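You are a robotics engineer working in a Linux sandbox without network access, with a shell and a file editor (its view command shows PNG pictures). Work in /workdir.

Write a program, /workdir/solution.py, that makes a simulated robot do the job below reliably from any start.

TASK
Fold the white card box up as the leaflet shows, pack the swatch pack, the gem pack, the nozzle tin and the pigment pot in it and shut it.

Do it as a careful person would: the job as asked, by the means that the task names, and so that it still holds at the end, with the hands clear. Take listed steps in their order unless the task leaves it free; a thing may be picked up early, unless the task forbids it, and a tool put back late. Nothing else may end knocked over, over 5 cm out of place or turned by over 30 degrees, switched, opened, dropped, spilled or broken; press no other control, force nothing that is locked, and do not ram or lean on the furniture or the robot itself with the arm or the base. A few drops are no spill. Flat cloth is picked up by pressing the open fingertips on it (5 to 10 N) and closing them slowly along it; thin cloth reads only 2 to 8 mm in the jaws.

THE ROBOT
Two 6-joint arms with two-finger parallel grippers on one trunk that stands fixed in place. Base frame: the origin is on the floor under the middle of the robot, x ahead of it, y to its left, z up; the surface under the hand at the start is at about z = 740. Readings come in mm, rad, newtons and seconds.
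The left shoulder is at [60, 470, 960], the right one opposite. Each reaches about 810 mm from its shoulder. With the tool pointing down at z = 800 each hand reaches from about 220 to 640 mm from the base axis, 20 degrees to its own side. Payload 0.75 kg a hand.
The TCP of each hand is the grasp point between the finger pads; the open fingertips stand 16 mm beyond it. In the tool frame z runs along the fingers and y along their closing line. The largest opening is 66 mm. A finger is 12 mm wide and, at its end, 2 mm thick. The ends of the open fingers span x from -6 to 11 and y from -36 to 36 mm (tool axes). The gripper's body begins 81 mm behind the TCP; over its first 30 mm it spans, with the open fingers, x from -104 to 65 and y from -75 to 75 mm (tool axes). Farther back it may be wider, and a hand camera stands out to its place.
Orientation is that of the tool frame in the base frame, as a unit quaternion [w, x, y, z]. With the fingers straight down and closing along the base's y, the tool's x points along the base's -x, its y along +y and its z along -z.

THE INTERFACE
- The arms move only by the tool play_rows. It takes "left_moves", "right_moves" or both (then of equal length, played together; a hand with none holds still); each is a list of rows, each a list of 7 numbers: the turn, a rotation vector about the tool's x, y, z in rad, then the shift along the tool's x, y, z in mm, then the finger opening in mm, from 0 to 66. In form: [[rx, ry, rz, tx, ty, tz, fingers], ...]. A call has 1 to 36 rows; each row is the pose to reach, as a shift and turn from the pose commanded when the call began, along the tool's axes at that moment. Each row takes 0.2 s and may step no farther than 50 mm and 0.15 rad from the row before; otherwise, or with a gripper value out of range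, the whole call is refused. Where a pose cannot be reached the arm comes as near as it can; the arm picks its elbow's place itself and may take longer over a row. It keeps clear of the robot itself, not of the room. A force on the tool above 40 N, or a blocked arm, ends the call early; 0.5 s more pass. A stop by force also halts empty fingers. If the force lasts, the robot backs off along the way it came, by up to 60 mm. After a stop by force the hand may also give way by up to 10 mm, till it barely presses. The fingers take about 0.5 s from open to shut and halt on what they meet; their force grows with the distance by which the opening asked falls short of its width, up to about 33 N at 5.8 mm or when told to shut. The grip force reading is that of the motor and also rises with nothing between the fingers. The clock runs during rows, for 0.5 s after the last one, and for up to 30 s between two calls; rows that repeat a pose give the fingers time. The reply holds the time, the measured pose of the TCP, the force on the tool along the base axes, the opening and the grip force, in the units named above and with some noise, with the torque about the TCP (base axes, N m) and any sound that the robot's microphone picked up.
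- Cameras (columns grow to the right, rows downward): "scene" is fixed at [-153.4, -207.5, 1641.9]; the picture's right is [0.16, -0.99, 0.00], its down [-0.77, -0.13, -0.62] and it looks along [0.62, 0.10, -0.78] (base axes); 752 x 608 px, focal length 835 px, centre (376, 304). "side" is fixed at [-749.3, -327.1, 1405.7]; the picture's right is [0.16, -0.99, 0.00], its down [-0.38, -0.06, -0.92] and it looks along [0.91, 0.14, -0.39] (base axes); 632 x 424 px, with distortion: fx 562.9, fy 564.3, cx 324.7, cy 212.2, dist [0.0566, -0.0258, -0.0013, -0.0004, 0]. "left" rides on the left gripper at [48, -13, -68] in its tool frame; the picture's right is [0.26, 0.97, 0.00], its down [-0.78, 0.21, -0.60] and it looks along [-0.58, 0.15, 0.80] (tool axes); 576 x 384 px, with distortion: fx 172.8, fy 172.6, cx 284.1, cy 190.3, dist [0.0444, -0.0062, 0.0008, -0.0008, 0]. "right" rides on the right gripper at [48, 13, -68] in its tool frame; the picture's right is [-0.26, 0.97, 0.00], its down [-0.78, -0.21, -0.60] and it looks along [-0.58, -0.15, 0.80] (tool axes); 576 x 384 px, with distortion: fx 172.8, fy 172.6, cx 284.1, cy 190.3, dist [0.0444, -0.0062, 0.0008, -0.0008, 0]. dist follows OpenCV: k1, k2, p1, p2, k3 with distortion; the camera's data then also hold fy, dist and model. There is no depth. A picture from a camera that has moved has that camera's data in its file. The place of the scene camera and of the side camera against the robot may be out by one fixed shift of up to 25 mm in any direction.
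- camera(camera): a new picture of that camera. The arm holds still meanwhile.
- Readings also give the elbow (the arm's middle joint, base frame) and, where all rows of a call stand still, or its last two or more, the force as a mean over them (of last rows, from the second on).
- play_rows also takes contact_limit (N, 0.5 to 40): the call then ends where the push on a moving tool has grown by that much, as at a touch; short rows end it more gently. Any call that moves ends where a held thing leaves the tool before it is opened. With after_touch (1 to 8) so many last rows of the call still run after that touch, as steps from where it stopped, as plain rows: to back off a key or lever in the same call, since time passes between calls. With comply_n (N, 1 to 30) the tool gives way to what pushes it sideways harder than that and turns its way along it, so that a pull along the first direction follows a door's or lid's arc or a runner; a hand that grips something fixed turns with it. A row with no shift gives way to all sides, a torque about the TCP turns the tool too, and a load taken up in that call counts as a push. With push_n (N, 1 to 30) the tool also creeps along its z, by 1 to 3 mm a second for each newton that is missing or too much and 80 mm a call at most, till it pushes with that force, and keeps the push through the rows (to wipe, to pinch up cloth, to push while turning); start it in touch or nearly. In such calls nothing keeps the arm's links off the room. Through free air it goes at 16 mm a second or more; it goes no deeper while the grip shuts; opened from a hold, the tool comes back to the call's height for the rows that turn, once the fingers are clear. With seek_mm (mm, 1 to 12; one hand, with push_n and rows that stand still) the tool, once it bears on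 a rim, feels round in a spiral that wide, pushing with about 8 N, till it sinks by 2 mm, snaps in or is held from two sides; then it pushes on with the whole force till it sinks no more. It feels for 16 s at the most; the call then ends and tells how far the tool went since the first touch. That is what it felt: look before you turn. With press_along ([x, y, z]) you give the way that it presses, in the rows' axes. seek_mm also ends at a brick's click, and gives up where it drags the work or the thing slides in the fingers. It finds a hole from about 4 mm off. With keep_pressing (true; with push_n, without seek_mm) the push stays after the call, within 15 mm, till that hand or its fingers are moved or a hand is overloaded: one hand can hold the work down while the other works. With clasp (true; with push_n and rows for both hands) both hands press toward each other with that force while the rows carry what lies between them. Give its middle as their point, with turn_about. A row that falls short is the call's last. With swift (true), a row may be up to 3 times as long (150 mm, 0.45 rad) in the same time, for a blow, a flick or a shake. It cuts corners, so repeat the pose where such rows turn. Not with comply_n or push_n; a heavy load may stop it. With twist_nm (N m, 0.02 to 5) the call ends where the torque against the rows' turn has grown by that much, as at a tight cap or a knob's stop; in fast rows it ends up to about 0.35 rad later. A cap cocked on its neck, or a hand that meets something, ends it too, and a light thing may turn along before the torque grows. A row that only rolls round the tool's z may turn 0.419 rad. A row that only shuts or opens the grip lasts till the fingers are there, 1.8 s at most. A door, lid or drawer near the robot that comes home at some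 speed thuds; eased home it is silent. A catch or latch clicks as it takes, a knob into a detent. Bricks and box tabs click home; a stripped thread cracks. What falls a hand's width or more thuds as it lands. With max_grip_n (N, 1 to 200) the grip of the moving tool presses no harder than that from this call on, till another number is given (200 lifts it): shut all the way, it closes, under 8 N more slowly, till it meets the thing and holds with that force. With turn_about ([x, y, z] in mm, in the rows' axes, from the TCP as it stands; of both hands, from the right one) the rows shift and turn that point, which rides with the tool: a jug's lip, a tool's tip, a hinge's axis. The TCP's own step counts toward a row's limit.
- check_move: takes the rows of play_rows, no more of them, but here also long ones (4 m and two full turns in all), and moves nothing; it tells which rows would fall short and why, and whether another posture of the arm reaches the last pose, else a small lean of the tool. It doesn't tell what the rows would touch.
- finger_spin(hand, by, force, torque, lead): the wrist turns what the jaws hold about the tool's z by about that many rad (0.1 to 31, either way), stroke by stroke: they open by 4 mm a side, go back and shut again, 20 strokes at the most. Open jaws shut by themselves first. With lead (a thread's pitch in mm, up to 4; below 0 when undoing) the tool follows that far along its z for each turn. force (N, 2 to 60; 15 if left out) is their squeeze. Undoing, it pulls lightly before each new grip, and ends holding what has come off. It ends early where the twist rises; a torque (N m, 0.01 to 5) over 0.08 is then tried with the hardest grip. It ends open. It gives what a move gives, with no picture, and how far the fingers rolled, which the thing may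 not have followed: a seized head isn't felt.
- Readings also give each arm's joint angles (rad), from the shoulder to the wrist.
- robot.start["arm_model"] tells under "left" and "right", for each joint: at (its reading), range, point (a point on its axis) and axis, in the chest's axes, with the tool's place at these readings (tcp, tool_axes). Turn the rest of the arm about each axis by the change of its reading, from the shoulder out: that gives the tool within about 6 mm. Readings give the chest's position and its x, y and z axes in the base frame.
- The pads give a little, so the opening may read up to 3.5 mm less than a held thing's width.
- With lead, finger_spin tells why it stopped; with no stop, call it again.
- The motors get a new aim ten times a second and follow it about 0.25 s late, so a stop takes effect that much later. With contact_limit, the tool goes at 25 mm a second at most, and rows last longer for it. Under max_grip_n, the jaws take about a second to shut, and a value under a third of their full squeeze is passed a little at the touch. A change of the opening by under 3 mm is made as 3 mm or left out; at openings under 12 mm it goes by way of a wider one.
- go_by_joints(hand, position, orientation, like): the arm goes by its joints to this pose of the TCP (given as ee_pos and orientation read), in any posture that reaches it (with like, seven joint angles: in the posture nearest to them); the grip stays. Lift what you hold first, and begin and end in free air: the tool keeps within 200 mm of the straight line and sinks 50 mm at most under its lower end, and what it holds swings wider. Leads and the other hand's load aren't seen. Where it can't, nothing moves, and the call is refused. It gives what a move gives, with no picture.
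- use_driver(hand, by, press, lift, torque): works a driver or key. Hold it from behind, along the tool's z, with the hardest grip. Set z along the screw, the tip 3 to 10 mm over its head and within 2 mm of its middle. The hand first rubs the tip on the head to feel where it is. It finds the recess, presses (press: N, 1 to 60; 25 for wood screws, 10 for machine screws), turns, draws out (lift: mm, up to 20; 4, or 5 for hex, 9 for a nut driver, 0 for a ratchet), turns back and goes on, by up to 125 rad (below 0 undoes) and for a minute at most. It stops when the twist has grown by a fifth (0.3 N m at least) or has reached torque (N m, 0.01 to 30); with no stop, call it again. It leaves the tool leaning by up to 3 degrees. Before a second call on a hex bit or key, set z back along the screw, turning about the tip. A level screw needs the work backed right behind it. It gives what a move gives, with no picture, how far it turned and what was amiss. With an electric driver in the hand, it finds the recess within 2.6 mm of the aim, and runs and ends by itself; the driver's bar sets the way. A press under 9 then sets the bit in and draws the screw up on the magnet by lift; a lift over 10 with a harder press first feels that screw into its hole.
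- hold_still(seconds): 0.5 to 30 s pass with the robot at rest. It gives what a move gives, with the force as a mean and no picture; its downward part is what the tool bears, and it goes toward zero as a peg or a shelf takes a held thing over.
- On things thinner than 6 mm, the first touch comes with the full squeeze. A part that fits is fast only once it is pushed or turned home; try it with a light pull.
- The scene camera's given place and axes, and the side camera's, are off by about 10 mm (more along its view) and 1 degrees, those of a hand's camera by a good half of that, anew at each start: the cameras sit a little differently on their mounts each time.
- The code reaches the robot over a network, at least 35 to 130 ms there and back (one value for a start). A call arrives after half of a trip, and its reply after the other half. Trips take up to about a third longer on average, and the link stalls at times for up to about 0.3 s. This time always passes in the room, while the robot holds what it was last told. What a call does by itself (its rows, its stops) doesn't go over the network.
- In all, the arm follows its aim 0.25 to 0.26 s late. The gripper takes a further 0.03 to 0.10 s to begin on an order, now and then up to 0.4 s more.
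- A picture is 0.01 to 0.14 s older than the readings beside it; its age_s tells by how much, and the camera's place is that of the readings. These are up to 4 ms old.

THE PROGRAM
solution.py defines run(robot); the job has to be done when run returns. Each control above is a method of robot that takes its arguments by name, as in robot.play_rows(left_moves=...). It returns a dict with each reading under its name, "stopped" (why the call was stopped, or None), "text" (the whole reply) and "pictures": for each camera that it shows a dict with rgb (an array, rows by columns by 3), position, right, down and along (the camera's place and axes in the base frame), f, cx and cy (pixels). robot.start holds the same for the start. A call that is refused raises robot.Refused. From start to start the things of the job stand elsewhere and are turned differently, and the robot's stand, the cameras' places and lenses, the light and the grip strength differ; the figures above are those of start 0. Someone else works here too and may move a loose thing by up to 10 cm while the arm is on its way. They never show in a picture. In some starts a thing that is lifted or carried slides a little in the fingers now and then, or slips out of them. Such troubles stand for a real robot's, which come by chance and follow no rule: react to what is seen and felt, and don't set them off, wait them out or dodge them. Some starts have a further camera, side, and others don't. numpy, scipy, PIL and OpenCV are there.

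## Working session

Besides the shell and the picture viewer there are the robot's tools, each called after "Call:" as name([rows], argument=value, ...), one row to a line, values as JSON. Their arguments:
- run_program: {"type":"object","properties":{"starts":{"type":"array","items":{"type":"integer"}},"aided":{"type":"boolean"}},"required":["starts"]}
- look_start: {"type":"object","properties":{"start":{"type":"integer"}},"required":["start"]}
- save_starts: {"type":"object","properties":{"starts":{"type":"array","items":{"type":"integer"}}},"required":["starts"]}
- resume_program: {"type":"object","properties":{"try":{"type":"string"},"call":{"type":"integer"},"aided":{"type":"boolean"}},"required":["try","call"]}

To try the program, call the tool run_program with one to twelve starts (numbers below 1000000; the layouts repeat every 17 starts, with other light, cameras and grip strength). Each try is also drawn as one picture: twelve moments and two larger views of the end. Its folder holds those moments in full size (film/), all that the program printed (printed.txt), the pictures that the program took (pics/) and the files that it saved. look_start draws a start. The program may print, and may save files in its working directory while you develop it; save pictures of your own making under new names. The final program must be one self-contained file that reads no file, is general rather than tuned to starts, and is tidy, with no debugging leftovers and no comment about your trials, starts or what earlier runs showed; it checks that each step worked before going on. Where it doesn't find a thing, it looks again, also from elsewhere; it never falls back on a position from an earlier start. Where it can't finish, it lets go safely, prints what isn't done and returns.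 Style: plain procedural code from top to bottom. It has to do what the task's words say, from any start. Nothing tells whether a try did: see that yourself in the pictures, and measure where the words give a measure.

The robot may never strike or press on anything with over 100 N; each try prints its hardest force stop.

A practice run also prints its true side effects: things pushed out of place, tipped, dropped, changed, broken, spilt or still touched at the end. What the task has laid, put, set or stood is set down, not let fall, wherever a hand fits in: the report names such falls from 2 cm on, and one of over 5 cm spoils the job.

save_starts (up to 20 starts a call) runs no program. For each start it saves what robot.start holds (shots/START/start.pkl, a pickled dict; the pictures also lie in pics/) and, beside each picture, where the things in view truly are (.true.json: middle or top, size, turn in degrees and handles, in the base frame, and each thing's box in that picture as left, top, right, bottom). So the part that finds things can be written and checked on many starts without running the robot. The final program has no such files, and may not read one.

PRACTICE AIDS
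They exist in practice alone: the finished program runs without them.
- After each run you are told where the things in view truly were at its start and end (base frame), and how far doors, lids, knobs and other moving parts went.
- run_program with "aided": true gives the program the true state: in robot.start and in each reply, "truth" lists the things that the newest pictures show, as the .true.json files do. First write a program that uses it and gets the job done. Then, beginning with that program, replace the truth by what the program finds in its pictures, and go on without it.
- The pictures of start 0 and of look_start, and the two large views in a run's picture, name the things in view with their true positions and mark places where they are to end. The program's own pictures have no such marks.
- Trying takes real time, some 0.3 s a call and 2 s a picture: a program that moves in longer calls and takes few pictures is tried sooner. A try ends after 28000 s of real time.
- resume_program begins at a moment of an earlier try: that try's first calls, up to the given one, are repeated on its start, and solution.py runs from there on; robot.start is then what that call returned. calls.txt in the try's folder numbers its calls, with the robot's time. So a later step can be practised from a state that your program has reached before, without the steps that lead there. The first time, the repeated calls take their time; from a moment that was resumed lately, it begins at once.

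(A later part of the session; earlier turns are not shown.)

```bash
cd /workdir && cat src/kin.py src/ctl.py src/box.py
```

```text
import re
import cv2
import numpy as np
from itertools import product
from types import SimpleNamespace
from scipy.ndimage import map_coordinates
from scipy.spatial import cKDTree
from scipy.spatial.transform import Rotation as Rot

# ---------------------------------------------------------------- geometry and arm model

SIDE = {'left': -1.0, 'right': 1.0}
OTHER = {'left': 'right', 'right': 'left'}
Q_LO = np.array([-3.054, -1.815, 0.035, -3.054, -1.832, -3.054])
Q_HI = np.array([3.054, 1.221, 3.106, 3.054, 2.199, 3.054])
UPPER, BEND, FORE, HAND = 305.75, 0.1974, 299.85, 199.7
TIP = np.array([3.6, 0.0, 16.0])
UP = np.array([0.0, 0.0, 1.0])


def rx(a):
    c, s = np.cos(a), np.sin(a)
    return np.array([[1, 0, 0], [0, c, -s], [0, s, c]])


def ry(a):
    c, s = np.cos(a), np.sin(a)
    return np.array([[c, 0, s], [0, 1, 0], [-s, 0, c]])


def rz(a):
    c, s = np.cos(a), np.sin(a)
    return np.array([[c, -s, 0], [s, c, 0], [0, 0, 1]])


def unit(v):
    v = np.asarray(v, float)
    return v / (np.linalg.norm(v, axis=-1, keepdims=True) + 1e-12)


def pose(R, p):
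    T = np.eye(4)
    T[:3, :3], T[:3, 3] = R, p
    return T


def shift(p):
    return pose(np.eye(3), p)


def inv(T):
    return pose(T[:3, :3].T, -T[:3, :3].T @ T[:3, 3])


def turn(v):
    return cv2.Rodrigues(np.array(v, float))[0]


def turn_of(R):
    return Rot.from_matrix(R).as_rotvec()


def dpose(x):
    return pose(turn(x[:3]), x[3:])


def dlog(T):
    return np.r_[turn_of(T[:3, :3]), T[:3, 3]]


def apply(T, p):
    return np.asarray(p, float) @ T[:3, :3].T + T[:3, 3]


def block_dots(lo, hi, step=30):
    """Points along the edges of a block."""
    axes = [np.linspace(a, b, int(np.ceil((b - a) / step)) + 1) for a, b in zip(lo, hi)]
    P = np.stack(np.meshgrid(*axes), -1).reshape(-1, 3)
    return P[((P == lo) | (P == hi)).sum(1) >= 2]


def shoulder(h):
    return np.array([60.0, -470.0 * SIDE[h], 960.0])


def links(h, q):
    """Frames of the turret, the forearm and the tool, and the places of elbow and wrist."""
    s = SIDE[h]
    A = rz(s * q[0])
    F = A @ ry(q[1] + q[2])
    R = F @ rz(s * q[3]) @ ry(q[4]) @ rz(s * q[5])
    elbow = shoulder(h) + UPPER * (A @ ry(q[1] + BEND))[:, 2]
    return A, F, R, elbow, elbow + FORE * F[:, 2]


def fk(h, q):
    _, _, R, _, wrist = links(h, q)
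    return pose(R, wrist + HAND * R[:, 2])


def ik(h, T, near=None):
    """Joint angles for a tool pose (wrist bent downward unless near says otherwise), or None."""
    s = SIDE[h]
    w = T[:3, 3] - HAND * T[:3, 2] - shoulder(h)
    c = (w @ w - UPPER ** 2 - FORE ** 2) / (2 * UPPER * FORE)
    if abs(c) > 1:
        return None
    e = np.arccos(c)
    a = np.arctan2(np.hypot(w[0], w[1]), w[2]) - np.arctan2(FORE * np.sin(e), UPPER + FORE * c)
    q = np.array([s * np.arctan2(w[1], w[0]), a - BEND, e + BEND])
    M = (rz(s * q[0]) @ ry(q[1] + q[2])).T @ T[:3, :3]
    both = [np.r_[q, s * np.arctan2(k * M[1, 2], k * M[0, 2]), k * np.arccos(np.clip(M[2, 2], -1, 1)),
                  s * np.arctan2(k * M[2, 1], -k * M[2, 0])] for k in (1, -1)]
    return both[0] if near is None else min(both, key=lambda t: np.abs(t - near).sum())


def jac(h, q):
    """Shift (rows 0-2) and turn (rows 3-5) of the tool for each joint."""
    s = SIDE[h]
    A, F, R, elbow, wrist = links(h, q)
    axes = np.array([s * UP, A[:, 1], A[:, 1], s * F[:, 2], (F @ rz(s * q[3]))[:, 1], s * R[:, 2]])
    at = np.array([shoulder(h), shoulder(h), elbow, wrist, wrist, wrist])
    return np.r_[np.cross(axes, wrist + HAND * R[:, 2] - at).T, axes.T]


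def gravity(h, q):
    """Torque of the arm's own weight about each joint, in N m."""
    _, F, R, elbow, wrist = links(h, q)
    axes = jac(h, q)[3:].T
    loads = [(0.8, 0.3 * shoulder(h) + 0.7 * elbow), (0.75, 0.4 * elbow + 0.6 * wrist), (0.8, wrist + R @ [-8, 0, 85])]
    joints = zip(axes, [shoulder(h), shoulder(h), elbow, wrist, wrist, wrist], [0, 0, 1, 2, 2, 2])
    return np.array([sum(9.81e-3 * m * ((c - o)[0] * a[1] - (c - o)[1] * a[0]) for m, c in loads[k:]) for a, o, k in joints])


def read_pose(r, h):
    w, x, y, z = r[h + '_orientation']
    return pose(Rot.from_quat([x, y, z, w]).as_matrix(), r[h + '_ee_pos'])


def read_q(r, h):
    """Joint angles of a reading, sharpened by the finer reading of the tool's place."""
    q = np.delete(np.array(r[h + '_joint angles'], float), 2)
    J = jac(h, q)[:3]
    return q + J.T @ np.linalg.solve(J @ J.T + 1e4 * np.eye(3), np.array(r[h + '_ee_pos']) - fk(h, q)[:3, 3])


def hand_pose(point, along, xhint, local=TIP):
    """The tool pose that points along a direction and has its own point `local` at `point`."""
    z = unit(along)
    x = unit(np.asarray(xhint, float) - z * (z @ xhint))
    R = np.array([x, np.cross(z, x), z]).T
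    return pose(R, np.asarray(point, float) - R @ local)


# ---------------------------------------------------------------- moving the arms

SAG = np.array([0, 3.5, 1.4, 17.0, 25.0, 0]) * 1e-3
BAND = np.array([3.5, 2.0, 4.0, 3.0, 3.5, 3.5]) * 1e-3
BAND_LOAD = np.array([0, 2.4, 1.3, 0, 0, 0]) * 1e-3
SHORT_OF = np.array([0.3, 0.0, 0.1, 0.4, 0.2, 0.5])
GIVE = np.array([4.0, 4.5, 2.5, 15.0, 10.0, 0]) * 1e-6
S = SimpleNamespace()


class Trouble(Exception):
    """A step that did not work."""


def begin(robot):
    """Set up what is known: the arms' state, and nothing yet of the room."""
    S.robot, S.reading, S.clicks, S.arm = robot, robot.start, 0, {}
    for h in SIDE:
        q = read_q(robot.start, h)
        S.arm[h] = SimpleNamespace(q=q, aim=q, cmd=read_pose(robot.start, h), way=np.zeros(6), bias=np.zeros(6), off=np.zeros(6),
                                   push=np.zeros(3), grip=66.0, mount=MOUNT[h], adrift=True)
    S.B, S.ang, S.fast, S.trusted = shift(740 * UP), dict(FLAT), set(), False
    S.items, S.packed, S.held = {}, set(), None
    S.leaflet, S.walls, S.slack = np.zeros((0, 3)), np.zeros((0, 4)), 0.0


def note(r):
    S.reading = r
    S.clicks += str(r.get('heard')).count('click')
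    for h, a in S.arm.items():
        a.q = read_q(r, h)
    return r


def wait(seconds):
    note(S.robot.hold_still(seconds=seconds))


def where(h):
    """The true pose of a tool."""
    return fk(h, S.arm[h].q + S.arm[h].off)


def aimed(h):
    """The true pose that a tool was last sent to."""
    return fk(h, S.arm[h].aim + S.arm[h].off)


def joints_for(h, T, near=None):
    a = S.arm[h]
    q = ik(h, T, (a.aim if near is None else near) + a.off)
    if q is None or (q - a.off < Q_LO).any() or (q - a.off > Q_HI).any():
        raise Trouble('the %s hand cannot reach %s' % (h, np.round(T[:3, 3])))
    return q - a.off


def order(h, q, way):
    """The joint command that brings the soft, sticky arm to q when it comes from the given way."""
    g = gravity(h, q)
    return q - SAG * g + (BAND + BAND_LOAD * np.abs(g)) * way - S.arm[h].bias + GIVE * (jac(h, q)[:3].T @ S.arm[h].push)


def anchor(h, q):
    """Go to q by joints, which makes the commanded pose known exactly."""
    a = S.arm[h]
    T = fk(h, order(h, q, np.zeros(6)))
    x, y, z, w = Rot.from_matrix(T[:3, :3]).as_quat()
    note(S.robot.go_by_joints(hand=h, position=T[:3, 3].tolist(), orientation=[w, x, y, z], like=np.insert(q, 2, 0).tolist()))
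    a.cmd, a.aim, a.way, a.adrift = T, q, np.zeros(6), False


def play(paths, grips=None, ramp=1, **options):
    """Play joint paths {hand: [q, ...]} together, with openings {hand: mm or [mm, ...]}."""
    plans = {}
    for h, path in paths.items():
        a = S.arm[h]
        grip = (grips or {}).get(h, a.grip)
        grip = list(grip) if np.ndim(grip) else [grip] * len(path)
        qs, plan = [a.aim] + list(path), []
        for i in range(1, len(qs)):
            ahead = qs[min(i + 1, len(qs) - 1)]
            a.way = np.clip(a.way + (qs[i] + ahead - 2 * qs[i - 1]) / 0.002, -1, 1)
            plan.append((fk(h, np.clip(order(h, qs[i], a.way), Q_LO, Q_HI)), float(grip[i - 1])))
        plans[h], a.aim, a.grip = plan, qs[-1], grip[-1]
    count = max(len(p) for p in plans.values())
    steps = [{h: p[min(i, len(p) - 1)] for h, p in plans.items()} for i in range(count)]
    while steps:
        steps = short_rows(steps, ramp)
        part, steps, ramp = steps[:36], steps[36:], 1
        rows = {h + '_moves': [dlog(inv(S.arm[h].cmd) @ s[h][0]).tolist() + [s[h][1]] for s in part] for h in part[0]}
        r = note(S.robot.play_rows(**rows, **options))
        fault = r['stopped'] or next((k + ' ' + r[k] for k in r if 'out of reach' in k), None)
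        for h in part[0]:
            S.arm[h].cmd = part[-1][h][0]
        if r['stopped']:
            kept = {h: (a.cmd, a.grip) for h, a in S.arm.items()}
            for h, a in S.arm.items():
                a.cmd, a.adrift = fk(h, a.q), True
            if 'held thing' in fault and not S.held:
                steps = [{**kept, **s} for s in part[int(re.search(r'row (\d+)', fault + ' row 36')[1]) - 1:] + steps] or [kept]
                continue
        if fault:
            for h in part[0]:
                S.arm[h].aim, S.arm[h].push, S.arm[h].adrift = S.arm[h].q, np.zeros(3), True
            raise Trouble(fault)


def short_rows(steps, ramp):
    """Cut steps {hand: (pose, opening)} into rows that the robot takes, the first into `ramp` at least."""
    rows, last = [], {h: a.cmd for h, a in S.arm.items()}
    for step in steps:
        moves = {h: dlog(inv(last[h]) @ T) for h, (T, _) in step.items()}
        n = int(max(max(np.linalg.norm(d[:3]) / 0.14, np.linalg.norm(d[3:]) / 47) for d in moves.values())) + (1 if rows else ramp)
        rows += [{h: (last[h] @ dpose(d * (k + 1) / n), step[h][1]) for h, d in moves.items()} for k in range(n)]
        last = {h: T for h, (T, _) in step.items()}
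    return rows


def move(h, poses, step=20.0, widths=None, **options):
    """Take the fingertips straight from pose to pose, `step` mm a row, with an opening for each pose."""
    poses = [poses] if np.ndim(poses) == 2 else poses
    path, grips, q, A, before = [], [], S.arm[h].aim, aimed(h), S.arm[h].grip
    for T, width in zip(poses, np.broadcast_to(before if widths is None else widths, len(poses))):
        a, b, w = apply(A, TIP), apply(T, TIP), turn_of(A[:3, :3].T @ T[:3, :3])
        n = int(max(np.linalg.norm(b - a) / step, np.linalg.norm(w) / min(0.12, step / 60))) + 1
        for f in np.arange(1, n + 1) / n:
            R = A[:3, :3] @ turn(w * f)
            q = joints_for(h, pose(R, a + (b - a) * f - R @ TIP), q)
            path.append(q)
            grips.append(before + (width - before) * f)
        A, before = T, width
    play({h: path}, {h: grips}, **options)


def set_grip(h, width, force=200):
    play({h: [S.arm[h].aim]}, {h: width}, max_grip_n=force)


def lean(h, force):
    """Make a hand that is in touch push with about this force (base frame, N), without sliding."""
    S.arm[h].push = np.asarray(force, float)
    play({h: [S.arm[h].aim]})


def settle(h, tol=1.2, tries=4):
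    """In free air: ease the sticking joints on till the fingertips are where they were sent."""
    a = S.arm[h]
    for _ in range(tries):
        miss, J = apply(where(h), TIP) - apply(aimed(h), TIP), jac(h, a.aim)[:3]
        if np.hypot(miss[0], miss[1]) < tol and abs(miss[2]) < 3:
            return
        step, share = np.zeros(6), np.array([0.4, 0, 0, 1, 1, 0])
        step[1] = -miss[2] / J[2, 1] * (abs(miss[2]) >= 3)
        step -= share * (np.linalg.pinv(J[:2] * share, 0.05) @ (miss + J @ step)[:2])
        way = np.where(np.abs(step) > 0.001, np.sign(step), a.way)
        a.bias = a.bias - step + SHORT_OF * BAND * (way - a.way)
        a.way = way
        play({h: [a.aim]}, ramp=2)


def swing(goals, grips=None):
    """Move by joints to {hand: q}, or through {hand: [q, ...]}."""
    paths = {}
    for h, stops in goals.items():
        S.arm[h].bias = np.zeros(6)
        stops, paths[h] = [S.arm[h].aim] + list(np.atleast_2d(stops)), []
        for p, q in zip(stops, stops[1:]):
            v = jac(h, (p + q) / 2) @ (q - p)
            n = int(max(np.linalg.norm(v[:3]) / 36, np.linalg.norm(v[3:]) / 0.125, np.abs(q - p).max() / 0.15)) + 1
            paths[h] += [p + (q - p) * (i + 1) / n for i in range(n)]
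    play(paths, grips)

# ---------------------------------------------------------------- the box

CARD = 3.0


def make_panels():
    """Each panel: its parent, its crease's frame in the flat blank (x outward, z up) and its outline about that crease."""
    def whole(half):
        return half + [(u, -v) for u, v in half[::-1]]
    flat = [('base', None, 0, 0, 0, whole([(-76.6, 86.5), (76.6, 86.5)])),
            ('front wall', 'base', 76.6, 0, 0, whole([(76.6, 86.5), (129.5, 86.5)])),
            ('wall top', 'front wall', 129.5, 0, 0, whole([(129.5, 84), (136.3, 84)])),
            ('inner wall', 'wall top', 136.3, 0, 0, whole([(136.3, 83.8), (186.9, 81.1), (187.1, 63.3), (190.1, 61.3), (190.1, 31.2), (187.1, 29.6)])),
            ('back wall', 'base', -76.6, 0, 180, whole([(-76.6, 86.5), (-129.8, 86.5)])),
            ('lid', 'back wall', -129.8, 0, 180, whole([(-129.8, 82.5), (-272.5, 82.5)])),
            ('lid flap', 'lid', -272.5, 0, 180, whole([(-272.5, 77.6), (-317.8, 65.9)]))]
    ear = [(73.2, 89.5), (132.5, 89.5), (132.5, 128.1), (112.6, 138.1), (73.2, 138.1)]
    wing = [(-135.5, 82), (-137.5, 91.8), (-145.2, 102.9), (-161.1, 115.1), (-184.9, 127.6), (-248.4, 127.7), (-266.4, 82)]
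    for side, s in (('right', 1), ('left', -1)):
        flat += [(side + ' side', 'base', 0, 86.5 * s, 90 * s, [(u, v * s) for u, v in [(-73.2, 86.5), (73.2, 86.5), (73.2, 140), (-73.2, 140)]]),
                 (side + ' front ear', side + ' side', 73.2, 113.5 * s, 0, [(u, v * s) for u, v in ear]),
                 (side + ' back ear', side + ' side', -73.2, 113.5 * s, 180, [(-u, v * s) for u, v in ear]),
                 (side + ' lid wing', 'lid', -216, 82 * s, 90 * s, [(u, v * s) for u, v in wing])]
    panels = {}
    for name, parent, u, v, heading, outline in flat:
        F = pose(rz(np.radians(heading)), [u, v, CARD / 2])
        rim = apply(inv(F), [(a, b, CARD / 2) for a, b in outline])
        if (rim[:, 0] * np.roll(rim[:, 1], -1) - rim[:, 1] * np.roll(rim[:, 0], -1)).sum() < 0:
            rim = rim[::-1]
        dots = [a + (b - a) * f for a, b in zip(rim, np.roll(rim, -1, 0)) for f in np.arange(0, 1, 1 / np.ceil(np.linalg.norm(b - a) / 11))]
        dots += [(r, w, 0) for r in np.arange(rim[:, 0].min() + 18, rim[:, 0].max() - 8, 18) for w in np.arange(-81, 82, 18)
                 if cv2.pointPolygonTest(rim[:, :2].astype(np.float32), (float(r), float(w)), True) > 5]
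        panels[name] = SimpleNamespace(parent=parent, flat=F, rim=rim, dots=np.array(dots), length=rim[:, 0].max())
    for name, p in panels.items():
        creases = [inv(c.flat) @ p.flat for n, c in panels.items() if name in (n, c.parent) and n != 'base']
        hull = np.pad(cv2.convexHull(p.rim[:, :2].astype(np.float32))[:, 0], ((0, 0), (0, 1)))
        ends = np.roll(hull, -1, 0)
        p.normals = np.r_[np.cross(unit(ends - hull), UP), [UP, -UP]]
        p.offsets = np.r_[(p.normals[:-2] * hull).sum(1), CARD / 2, CARD / 2]
        p.white = np.array([any(max(abs(apply(T, [a, b])[:, 0])) < 1 for T in creases) for a, b in zip(hull, ends)] + [True, True])
        edges = [(a + unit(b - a) * s + z * UP, unit(b - a)) for a, b in zip(p.rim, np.roll(p.rim, -1, 0))
                 for s in np.arange(2.5, np.linalg.norm(b - a) - 2, 4) for z in (CARD / 2, -CARD / 2)]
        p.edge, p.tangent = np.swapaxes(edges, 0, 1)
    return panels


PANELS = make_panels()


def frames(B, angles):
    """The frame of every panel for a pose of the base and the creases' angles in degrees."""
    out = {'base': B @ PANELS['base'].flat}
    for name, p in list(PANELS.items())[1:]:
        out[name] = out[p.parent] @ inv(PANELS[p.parent].flat) @ p.flat @ pitch(angles[name])
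    return out


def pitch(degrees):
    """The turn that lifts a panel about its crease."""
    return pose(ry(-np.radians(degrees)), [0, 0, 0])


def crease_frame(name):
    return frames(S.B, {**S.ang, name: 0})[name]


def box_dots(names=PANELS, changes=None):
    F = frames(S.B, {**S.ang, **(changes or {})})
    return np.concatenate([apply(F[n], PANELS[n].dots) for n in names])


def raised_dots(changes=None, without=()):
    """Points on the parts of the box that stand off the table."""
    dots = box_dots([n for n in PANELS if n not in without], changes)
    return dots[dots[:, 2] > S.B[2, 3] + 7]


def family(names):
    """The panels named and all that hang on them."""
    out = []
    for n, p in PANELS.items():
        out += [n] * (n in names or p.parent in out)
    return out


def shows_white(eye, X, F):
    """Whether the rays from an eye through the points X first meet a face of the card, not a cut edge or the table."""
    near, white = np.full(len(X), np.inf), np.zeros(len(X), bool)
    for name, p in PANELS.items():
        N = p.normals @ F[name][:3, :3].T
        slope = (X - eye) @ N.T + 1e-9
        t = (p.offsets - N @ (eye - F[name][:3, 3])) / slope
        enter = np.where(slope < 0, t, 0)
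        hit = enter.max(1) < np.minimum(near, np.where(slope > 0, t, np.inf).min(1))
        near[hit], white[hit] = enter[hit].max(1), p.white[enter[hit].argmax(1)]
    return white
```

```bash
cd /workdir && cat src/vis.py src/see.py src/find.py
```

```text
# ---------------------------------------------------------------- pictures

MOUNT = {'left': dpose([-0.5445, -0.4184, 1.2635, 47.6, -12.7, -67.75]), 'right': dpose([-0.4484, -0.5823, 1.7581, 47.6, 12.7, -67.75])}
MOUNT_SD = np.array([0.008, 0.008, 0.008, 4.0, 4.0, 8.0])
FINGER_EDGES = np.array([[15.94, 15.58, -19.42], [8.54, 0.27, 16.44], [-1.37, -0.1, 15.52], [-18.88, 4.57, -34.95]])


def project(pic, C, X):
    c = (np.asarray(X, float) - C[:3, 3]) @ C[:3, :3]
    z = np.maximum(c[..., 2], 1e-3)
    x, y = c[..., 0] / z, c[..., 1] / z
    if pic.get('dist') is not None:
        k1, k2, p1, p2, k3 = pic['dist']
        r2 = np.minimum(x * x + y * y, 6)
        g = 1 + r2 * (k1 + r2 * (k2 + r2 * k3))
        x, y = x * g + 2 * p1 * x * y + p2 * (r2 + 2 * x * x), y * g + p1 * (r2 + 2 * y * y) + 2 * p2 * x * y
    return np.stack([pic['f'] * x + pic['cx'], pic.get('fy', pic['f']) * y + pic['cy']], -1)


def given_pose(pic):
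    u, _, v = np.linalg.svd(np.array([pic['right'], pic['down'], pic['along']]).T)
    return pose(u @ v, pic['position'])


def take(cam):
    return prepare(dict(S.robot.camera(camera=cam)['pictures'][cam]), cam)


def prepare(pic, cam):
    """Add to a picture the planes that tell card from wood and from the dark robot, and the arms' state."""
    a = cv2.GaussianBlur(pic['rgb'].astype(np.float32), (0, 0), 0.6)
    dark = cv2.morphologyEx((a.max(2) < 90).astype(np.uint8), cv2.MORPH_OPEN, np.ones((7, 7)))
    pic.update(cam=cam, white=a[..., 2] - 0.6 * a[..., 0], open=1.0 - cv2.dilate(dark, np.ones((7, 7))), colour=a, warm=(a[..., 0] - a[..., 2]) / (a.sum(2) + 15), light=a.max(2),
               q={h: S.arm[h].q for h in SIDE}, width={h: S.reading[h + '_grip_width'] for h in SIDE})
    return pic


def camera_pose(pic):
    h = pic['cam']
    return fk(h, pic['q'][h] + S.arm[h].off) @ S.arm[h].mount if h in SIDE else given_pose(pic)


def pixels(plane, x):
    return map_coordinates(plane, [x[..., 1] - 0.5, x[..., 0] - 0.5], order=1, cval=np.nan)


def profiles(plane, x, n, reach):
    return pixels(plane, x[:, None] + np.arange(-reach - 4, reach + 4.01, 0.5)[:, None] * n[:, None])


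def best_step(step, allowed, reach):
    """For each profile, the offset of the strongest allowed step (to a fraction of a pixel) and its size."""
    step = np.nan_to_num(step)
    s = np.arange(-reach, reach + 0.01, 0.5)
    score = np.where(allowed, step, 0) * np.exp(-0.5 * (s / reach) ** 2)
    k, i = np.clip(score.argmax(1), 1, len(s) - 2), np.arange(len(step))
    a, b, c = step[i, k - 1], step[i, k], step[i, k + 1]
    return s[k] + 0.5 * np.clip(0.5 * (a - c) / (a - 2 * b + c - 1e-6), -1, 1), score[i, k]


def solve(miss, x, x0, sd, scale, rounds=3):
    """Robust least squares of the misses with a prior; gives x, its information and the misses."""
    W = np.diag(np.asarray(sd, float) ** -2.0) if np.ndim(sd) == 1 else sd
    for _ in range(rounds):
        r = miss(x)
        J = np.stack([(miss(x + d) - r) / 1e-4 for d in 1e-4 * np.eye(len(x))], 1)
        w = 1 / (1 + (r / scale) ** 2) / (2 * scale) ** 2
        H = J.T @ (J * w[:, None]) + W
        x = x - np.linalg.solve(H, J.T @ (w * r) + W @ (x - x0))
    return x, H, miss(x)


def finger_points(width):
    P, T = [], []
    parts = [np.linspace(0, 0.95, 14), np.linspace(0.3, 0.7, 3), np.linspace(0.05, 1, 16)][:1 if width < 25 else 3]
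    for s in (1, -1):
        for a, b, fractions in zip(FINGER_EDGES, FINGER_EDGES[1:], parts):
            P += [(a + (b - a) * f + [0, width / 2, 0]) * [1, s, 1] for f in fractions]
            T += [unit(b - a) * [s, 1, s]] * len(fractions)
    return np.array(P), np.array(T)


def fit_mount(h, pics):
    """Where a hand's camera truly sits, from the outline of the hand's own fingers."""
    x = np.zeros(6)
    for reach in (35, 25, 15, 8, 4, 2):
        found = []
        for pic in pics:
            P, T = finger_points(pic['width'][h])
            at = project(pic, MOUNT[h] @ dpose(x), P)
            n = unit(project(pic, MOUNT[h] @ dpose(x), P + 0.3 * T) - at)[:, ::-1] * [-1, 1]
            v = profiles(pic['light'], at, n, reach)
            off, size = best_step(v[:, 10:-6] - v[:, 6:-10], (v[:, :-16] < 85) & (v[:, 16:] > 1.8 * v[:, :-16] + 15), reach)
            ok = size > 8
            found.append((pic, P[ok], (at + off[:, None] * n)[ok], n[ok]))
        x, H, r = solve(lambda y: np.concatenate([((project(p, MOUNT[h] @ dpose(y), P) - e) * n).sum(1) for p, P, e, n in found]),
                        x, np.zeros(6), MOUNT_SD, max(reach / 5, 0.4))
    if (np.abs(r) < 0.6).sum() < 20 * len(pics):
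        raise Trouble('the %s camera does not show its fingers' % h)
    return x, H

# ---------------------------------------------------------------- seeing the box

HINGES = list(PANELS)[1:]
FLAT = dict.fromkeys(PANELS, 0.0)


def box_pose(x):
    return pose(rz(x[2]), [x[0], x[1], x[3]])


def place_of(B):
    return np.array([B[0, 3], B[1, 3], np.arctan2(B[1, 0], B[0, 0]), B[2, 3]])


def edges_seen(pic, C, F, names, reach):
    """Where the picture shows the edges of these panels: their panel, own point, pixel, normal, offset and whether each was found."""
    which = np.concatenate([np.full(len(PANELS[n].edge), list(PANELS).index(n)) for n in names])
    own = np.concatenate([PANELS[n].edge for n in names])
    X = np.concatenate([apply(F[n], PANELS[n].edge) for n in names])
    T = np.concatenate([PANELS[n].tangent @ F[n][:3, :3].T for n in names])
    eye, at = C[:3, 3], project(pic, C, X)
    k = np.flatnonzero(((X - eye) @ C[:3, 2] > 15) & (pixels(pic['open'], at) > 0.9) & (np.linalg.norm(np.cross(T, unit(X - eye)), axis=1) > 0.4))
    aside = unit(np.cross(T[k], X[k] - eye)) * np.linalg.norm(X[k] - eye, axis=1, keepdims=True) / pic['f']
    white = shows_white(eye, np.concatenate([X[k] + f * aside for f in (-1, -0.2, 0.2, 1)]), F).reshape(4, -1)
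    step = (white[0] == white[1]) & (white[1] != white[2]) & (white[2] == white[3])
    k, aside = k[step], (aside * np.where(white[0], 1, -1)[:, None])[step]
    n = unit(project(pic, C, X[k] + 0.5 * T[k]) - at[k])[:, ::-1] * [-1, 1]
    n *= np.sign(((project(pic, C, X[k] + aside) - at[k]) * n).sum(1, keepdims=True))
    v, warm, free = [profiles(pic[plane], at[k], n, reach) for plane in ('white', 'warm', 'open')]
    drop = v[:, 6:-10] - v[:, 10:-6]
    allowed = (drop > 0.2 * v[:, 6:-10] + 3) & (warm[:, 4:-12] < 0.09) & (warm[:, 11:-5] > warm[:, 4:-12] + 0.015) & (free[:, 8:-8] > 0.9)
    off, size = best_step(drop, allowed, reach)
    return SimpleNamespace(which=which[k], own=own[k], at=at[k] + off[:, None] * n, n=n, off=off, found=size > 0)


def misses(pic, C, F, e):
    T = np.array(list(F.values()))[e.which[e.found]]
    X = (T[:, :3, :3] @ e.own[e.found, :, None])[..., 0] + T[:, :3, 3]
    return ((project(pic, C, X) - e.at[e.found]) * e.n[e.found]).sum(1)


def support(pics, B, angles, names, reach=3):
    """How much the pictures speak for the edges of these panels."""
    seen = [edges_seen(pic, camera_pose(pic), frames(B, angles), names, reach) for pic in pics]
    return sum((e.found * np.exp(-2 * (e.off / reach) ** 2) - 0.3).sum() for e in seen)


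def fit_box(pics, B, angles, names, reaches):
    """The base's pose and the creases' angles from the edges of the panels named, with the share of them that agrees."""
    free = [n for n in HINGES if angles[n] != 0 and n not in S.fast]
    x = x0 = np.r_[place_of(B)[:3], [angles[n] for n in free]]
    views = [(pic, camera_pose(pic)) for pic in pics]

    def shape(y):
        return box_pose(np.r_[y[:3], B[2, 3]]), {**angles, **dict(zip(free, y[3:]))}

    def miss(y):
        F = frames(*shape(y))
        return np.concatenate([misses(pic, C, F, e) for (pic, C), e in zip(views, seen)])
    for reach in reaches:
        seen = [edges_seen(pic, C, frames(*shape(x)), names, reach) for pic, C in views]
        x, H, r = solve(miss, x, x0, [8, 8, 0.06] + [4.0] * len(free), max(reach / 5, 0.6), 2)
    agree = np.bincount(np.concatenate([e.which[e.found] for e in seen])[np.abs(r) < 1.3], minlength=len(PANELS))
    count = np.bincount(np.concatenate([e.which for e in seen]), minlength=len(PANELS))
    return SimpleNamespace(B=shape(x)[0], angles=shape(x)[1], agree=dict(zip(PANELS, agree)), count=dict(zip(PANELS, count)),
                           share=agree.sum() / (count.sum() + 10), sd=np.sqrt(np.diag(np.linalg.inv(H))))


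def see_box(pics, B, angles, ranges):
    """Fit the box, where each crease in `ranges` may stand anywhere between two angles."""
    fit = fit_box(pics, B, angles, [n for n in PANELS if n not in family(ranges)], (14, 9, 5, 3))
    angles = fit.angles
    for name in [n for n in HINGES if n in ranges or (angles[n] != 0 and n not in S.fast)]:
        tries = np.arange(*ranges.get(name, (angles[name] - 15, angles[name] + 16)), 3.0) + 1e-3
        names = [n for n in family([name]) if n == name or n not in family(set(ranges) - {name})]
        scores = [support(pics, fit.B, {**angles, name: a}, names) - abs(a - angles[name]) / (15 if name in ranges else 4) for a in tries]
        angles[name] = tries[np.argmax(scores)]
    return fit_box(pics, fit.B, angles, list(PANELS), (4, 3, 2))


def fit_flat(pic, C0):
    """The camera's pose in the frame of the flat blank, its information and the count of edge points that agree."""
    F, x = frames(np.eye(4), FLAT), np.zeros(6)
    for reach in (24, 18, 12, 8, 5, 3, 2):
        e = edges_seen(pic, C0 @ dpose(x), F, list(PANELS), reach)
        x, H, r = solve(lambda y: misses(pic, C0 @ dpose(y), F, e), x, np.zeros(6), [0.08] * 3 + [25] * 3, max(reach / 6, 0.4))
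    return SimpleNamespace(hand=pic['cam'], q=pic['q'].get(pic['cam']), C=C0 @ dpose(x), H=H, agree=(np.abs(r) < 0.8).sum(), count=len(e.at))


def see_flat(pic, B):
    """fit_flat from several first guesses."""
    fits = []
    for w in ([0, 0], [0.07, 0], [-0.07, 0], [0, 0.07], [0, -0.07]):
        fits.append(fit_flat(pic, inv(B) @ camera_pose(pic) @ dpose(w + [0, 0, 0, 0])))
        if fits[-1].agree > max(0.8 * fits[-1].count, 100):
            break
    return max(fits, key=lambda f: f.agree)


def calibrate():
    """Joint offsets, camera mounts and the blank's poses that explain all views of the flat blank."""
    count = len(S.places)
    x0 = np.concatenate([np.r_[np.zeros(6), S.mounts[h][0]] for h in SIDE] + [[740.0]] + [p[:3] for p in S.places])
    x = np.concatenate([np.r_[S.arm[h].off, dlog(inv(MOUNT[h]) @ S.arm[h].mount)] for h in SIDE] + [[S.places[0][3]]] + [p[:3] for p in S.places])
    W = np.diag(np.concatenate([[0.015, 0.006, 0.006, 0.05, 0.05, 0.06] + [1.0] * 6] * 2 + [[1.0]] + [[200.0, 200.0, 1.0]] * count) ** -2.0)
    for k, h in enumerate(SIDE):
        W[12 * k + 6:12 * k + 12, 12 * k + 6:12 * k + 12] = np.linalg.inv(np.linalg.inv(S.mounts[h][1]) + np.diag([0.002] * 3 + [0.3] * 3) ** 2)
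    whiten = [np.linalg.inv(np.linalg.cholesky(0.3 * np.linalg.inv(v.H) + np.diag([0.002] * 3 + [0.5] * 3) ** 2)) for v in S.views]

    def miss(y):
        out = []
        for v, L in zip(S.views, whiten):
            k, j = 12 * list(SIDE).index(v.hand), 25 + 3 * v.place
            C = inv(box_pose(np.r_[y[j:j + 3], y[24]])) @ fk(v.hand, v.q + y[k:k + 6]) @ MOUNT[v.hand] @ dpose(y[k + 6:k + 12])
            out.append(L @ dlog(inv(v.C) @ C))
        return np.concatenate(out) / 4
    for scale in (4.0, 1.0, 0.5):
        x, _, r = solve(miss, x, x0, W * (0.125 / scale) ** 2, scale, 2)
    for k, h in enumerate(SIDE):
        S.arm[h].off, S.arm[h].mount = x[12 * k:12 * k + 6], MOUNT[h] @ dpose(x[12 * k + 6:12 * k + 12])
    S.places = [np.r_[x[25 + 3 * j:28 + 3 * j], x[24]] for j in range(count)]
    S.B = box_pose(S.places[-1])
    return np.sqrt((4 * r.reshape(-1, 6)) ** 2).mean(1)


# ---------------------------------------------------------------- finding things on the table

CELL = 8.0
GRID = np.stack(np.meshgrid(np.arange(-100, 1000, CELL), np.arange(-850, 750, CELL), [741.0], indexing='ij'), -1)[:, :, 0]
COMPASS = np.array([[np.cos(a), np.sin(a)] for a in np.radians(np.arange(0, 360, 15))])
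SQUARE = np.array([[1, 1], [-1, 1], [-1, -1], [1, -1.0]])


def prism(outline, *heights):
    return np.array([[x, y, z] for z in heights for x, y in outline])


ITEMS = {'swatch pack': block_dots([-36, -19, 0], [36, 19, 20], 10), 'gem pack': block_dots([-30, -20, 0], [30, 20, 20], 10),
         'nozzle tin': prism(COMPASS * 23.5, 0, 20), 'pigment pot': prism(COMPASS * 18.5, 0, 22)}
PATCHES = [('swatch pack', ITEMS['swatch pack'], lambda r, g, b: (g < 0.73 * r) & (b < 0.44 * r) & (r > 70)),
           ('gem pack', ITEMS['gem pack'], lambda r, g, b: (g > 1.05 * r) & (g > 1.2 * b) & (g > 30)),
           ('nozzle tin', prism(COMPASS * 23, 20), lambda r, g, b: (r - b < 0.08 * (r + g + b)) & (abs(2 * g - r - b) < 0.25 * g) & (g > 65)),
           ('nozzle tin', prism(SQUARE * [18.5, 5.5], 20), lambda r, g, b: (b > 1.2 * r) & (g > r) & (b > 1.08 * g) & (b > 50)),
           ('pigment pot', ITEMS['pigment pot'], lambda r, g, b: (b > 1.15 * g) & (r > 1.1 * g) & (b > 40))]


def from_above(pic, mask):
    return np.nan_to_num(pixels(mask.astype(np.float32), project(pic, camera_pose(pic), GRID)))


def wood_and_white(pics):
    """For each cell of the table's plane, in how many pictures it looks like wood and in how many like white card."""
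    wood = sum(from_above(p, (p['warm'] > 0.085) & (p['light'] > 60) & (p['open'] > 0)) for p in pics)
    return wood, sum(from_above(p, (np.abs(p['warm']) < 0.065) & (p['light'] > 105) & (p['open'] > 0)) for p in pics)


def cells(polygons, corner=GRID[0, 0], shape=GRID.shape[:2], grow=0):
    """A mask of the cells that lie in or near any of the polygons."""
    mask = np.zeros(shape, np.float32)
    for P in polygons:
        cv2.fillConvexPoly(mask, cv2.convexHull(np.round(16 * (P[:, 1::-1] - corner[1::-1]) / CELL).astype(np.int32)), 1.0, shift=4)
    return cv2.dilate(mask, np.ones((2 * grow + 1,) * 2))


def shadows(B, angles):
    return [apply(F, PANELS[n].rim) for n, F in frames(B, angles).items()]


def match(evidence, template, count):
    """The distinct poses at which a square template covers the most evidence."""
    n, found, poses = len(template), [], []
    for heading in range(0, 360, 3):
        turned = cv2.warpAffine(template, cv2.getRotationMatrix2D((n // 2, n // 2), heading, 1), (n, n))
        score = cv2.filter2D(evidence.astype(np.float32), -1, turned, borderType=cv2.BORDER_CONSTANT)
        peaks = np.argwhere((score == cv2.dilate(score, np.ones((15, 15)))) & (score > 0.5 * score.max()))
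        found += [(-score[i, j], *GRID[i, j, :2], np.radians(heading), S.B[2, 3]) for i, j in peaks[:20]]
    for x in sorted(found):
        if len(poses) < count and all(np.abs(box_pose(x[1:]) - B)[:2].max(0) @ [200, 0, 0, 1] > 80 for B in poses):
            poses.append(box_pose(x[1:]))
    return poses


def search_box(pics, count):
    """Rough poses that the box may have: white within its outline and wood around it."""
    inside, wider = [cells(shadows(np.eye(4), S.ang), np.full(2, -45 * CELL), (91, 91), grow) for grow in (0, 4)]
    wood, white = wood_and_white(pics)
    return match((white - wood) / np.maximum(white + wood, 1), inside / inside.sum() - 1.3 * (wider - inside) / (wider - inside).sum(), count)


def map_room(pics):
    """The table's edges, the walls that may stand along its far ones, and the leaflet, a board that leans back from its foot."""
    wood, white = wood_and_white(pics)
    box = cells(shadows(S.B, S.ang), grow=2) > 0
    bare = cv2.morphologyEx((wood > np.maximum(white, 0.9)).astype(np.uint8), cv2.MORPH_OPEN, np.ones((3, 3))) > 0
    _, parts = cv2.connectedComponents((bare | box).astype(np.uint8))
    top = (bare & (parts == parts[box][0])).astype(np.uint8)
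    rim = GRID[top > cv2.erode(top, np.ones((3, 3)))]
    sides = [np.array([rz(a + k * np.pi / 2)[:, 0] for k in range(4)]) for a in np.radians(np.arange(0, 90, 1))]
    normals = max(sides, key=lambda N: np.exp((rim @ N.T - np.percentile(rim @ N.T, 99, axis=0)).clip(None, 0) / 12).sum())
    S.table = np.c_[normals, -np.percentile(rim @ normals.T, 97, axis=0)]
    S.walls = np.array([e - [0, 0, 0, 30] for e in S.table if max(e @ np.r_[shoulder(h), 1] for h in SIDE) < -90]).reshape(-1, 4)
    template = np.zeros((71, 71), np.float32)
    template[30:43, 3:68] = -1
    template[35:43, 9:62] = 1
    poses = match((on_table(GRID) > 12) * (wood < 0.5) * (white > 0.9) * ~box, template, 12)
    L = max(poses, key=lambda L: unit(L[:3, 3] - S.B[:3, 3]) @ L[:3, 0] > 0.3)
    board = [(d, w, max(1.42 * d, 0)) for d in np.arange(-6, 190, 13) for w in np.arange(-220, 221, 22)]
    S.leaflet = apply(L, board + [(d, w, z) for d in range(60, 181, 30) for w in (-220, 220) for z in range(0, int(1.4 * d), 30)])


def on_table(P):
    """How far within the table's edges points lie."""
    return -(P @ S.table[:, :3].T + S.table[:, 3]).max(-1)


def fit_patch(pic, patch, shape):
    """The pose of a shape on the table that covers a patch of a picture, and its doubt in mm (None where it does not fit)."""
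    C, spots = camera_pose(pic), np.argwhere(patch)[:, ::-1] + 0.5
    extent = (spots @ COMPASS.T).max(0) + 0.3
    size = np.mean(extent + np.roll(extent, 12))
    start = GRID.reshape(-1, 3)[np.linalg.norm(project(pic, C, GRID + 15 * UP) - spots.mean(0), axis=-1).argmin()]

    def miss(x):
        return (project(pic, C, apply(box_pose([*x[:3], S.B[2, 3]]), shape)) @ COMPASS.T).max(0) + x[3] - extent
    fits = [solve(miss, x, x, [100, 100, 0.5, 3], 1.0, 6) for x in [np.r_[start[:2], a, 0] for a in (0, 0.8, 1.6, 2.4)]]
    x, _, r = min(fits, key=lambda fit: np.abs(fit[2]).mean())
    if np.abs(r).mean() < 0.5 + 0.02 * size and abs(x[3]) < 1.3 + 0.035 * size and on_table(np.r_[x[:2], 0]) > -20:
        return (np.abs(r).mean() + 0.3 * abs(x[3]) + 0.5) * np.linalg.norm(start - C[:3, 3]) / pic['f'], box_pose([*x[:3], S.B[2, 3]])


def find_item(name, pics):
    """The poses at which the pictures show an item, the surest first."""
    found = []
    for pic in pics:
        clear = np.maximum(pic['open'], pic['colour'].std(2) > 0.15 * pic['colour'].mean(2))
        for shape, colour in [p[1:] for p in PATCHES if p[0] == name]:
            mask = cv2.morphologyEx(colour(*np.moveaxis(pic['colour'], 2, 0)).astype(np.uint8), cv2.MORPH_CLOSE, np.ones((3, 3)))
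            count, parts, stats, _ = cv2.connectedComponentsWithStats(mask)
            whole = [k for k in range(1, count) if 25 < stats[k, 4] < 30000 and clear[parts == k].mean() > 0.8]
            found += [fit_patch(pic, parts == k, shape) for k in sorted(whole, key=lambda k: -stats[k, 4])[:6]]
    return [B for _, B in sorted(filter(None, found), key=lambda f: f[0])]


def find_blank(pics):
    """Find the flat blank in the pictures and keep those that show it as views for the calibration."""
    tried = []
    for B in search_box(pics, 6):
        fits = [see_flat(pic, B) for pic in pics]
        tried.append((sum(max(f.agree - 0.55 * f.count, 0) for f in fits), B, fits))
        if sum(f.agree > max(0.75 * f.count, 250) for f in fits) > 1:
            break
    score, S.B, fits = max(tried, key=lambda t: t[0])
    if score < 40:
        raise Trouble('the flat box is not to be seen')
    S.places, S.views = [place_of(S.B)], []
    keep_views(fits)


def keep_views(fits):
    for f in fits:
        f.place = len(S.places) - 1
        S.views += [f] * bool(f.agree > max(70, 0.55 * f.count))
    return calibrate()
```

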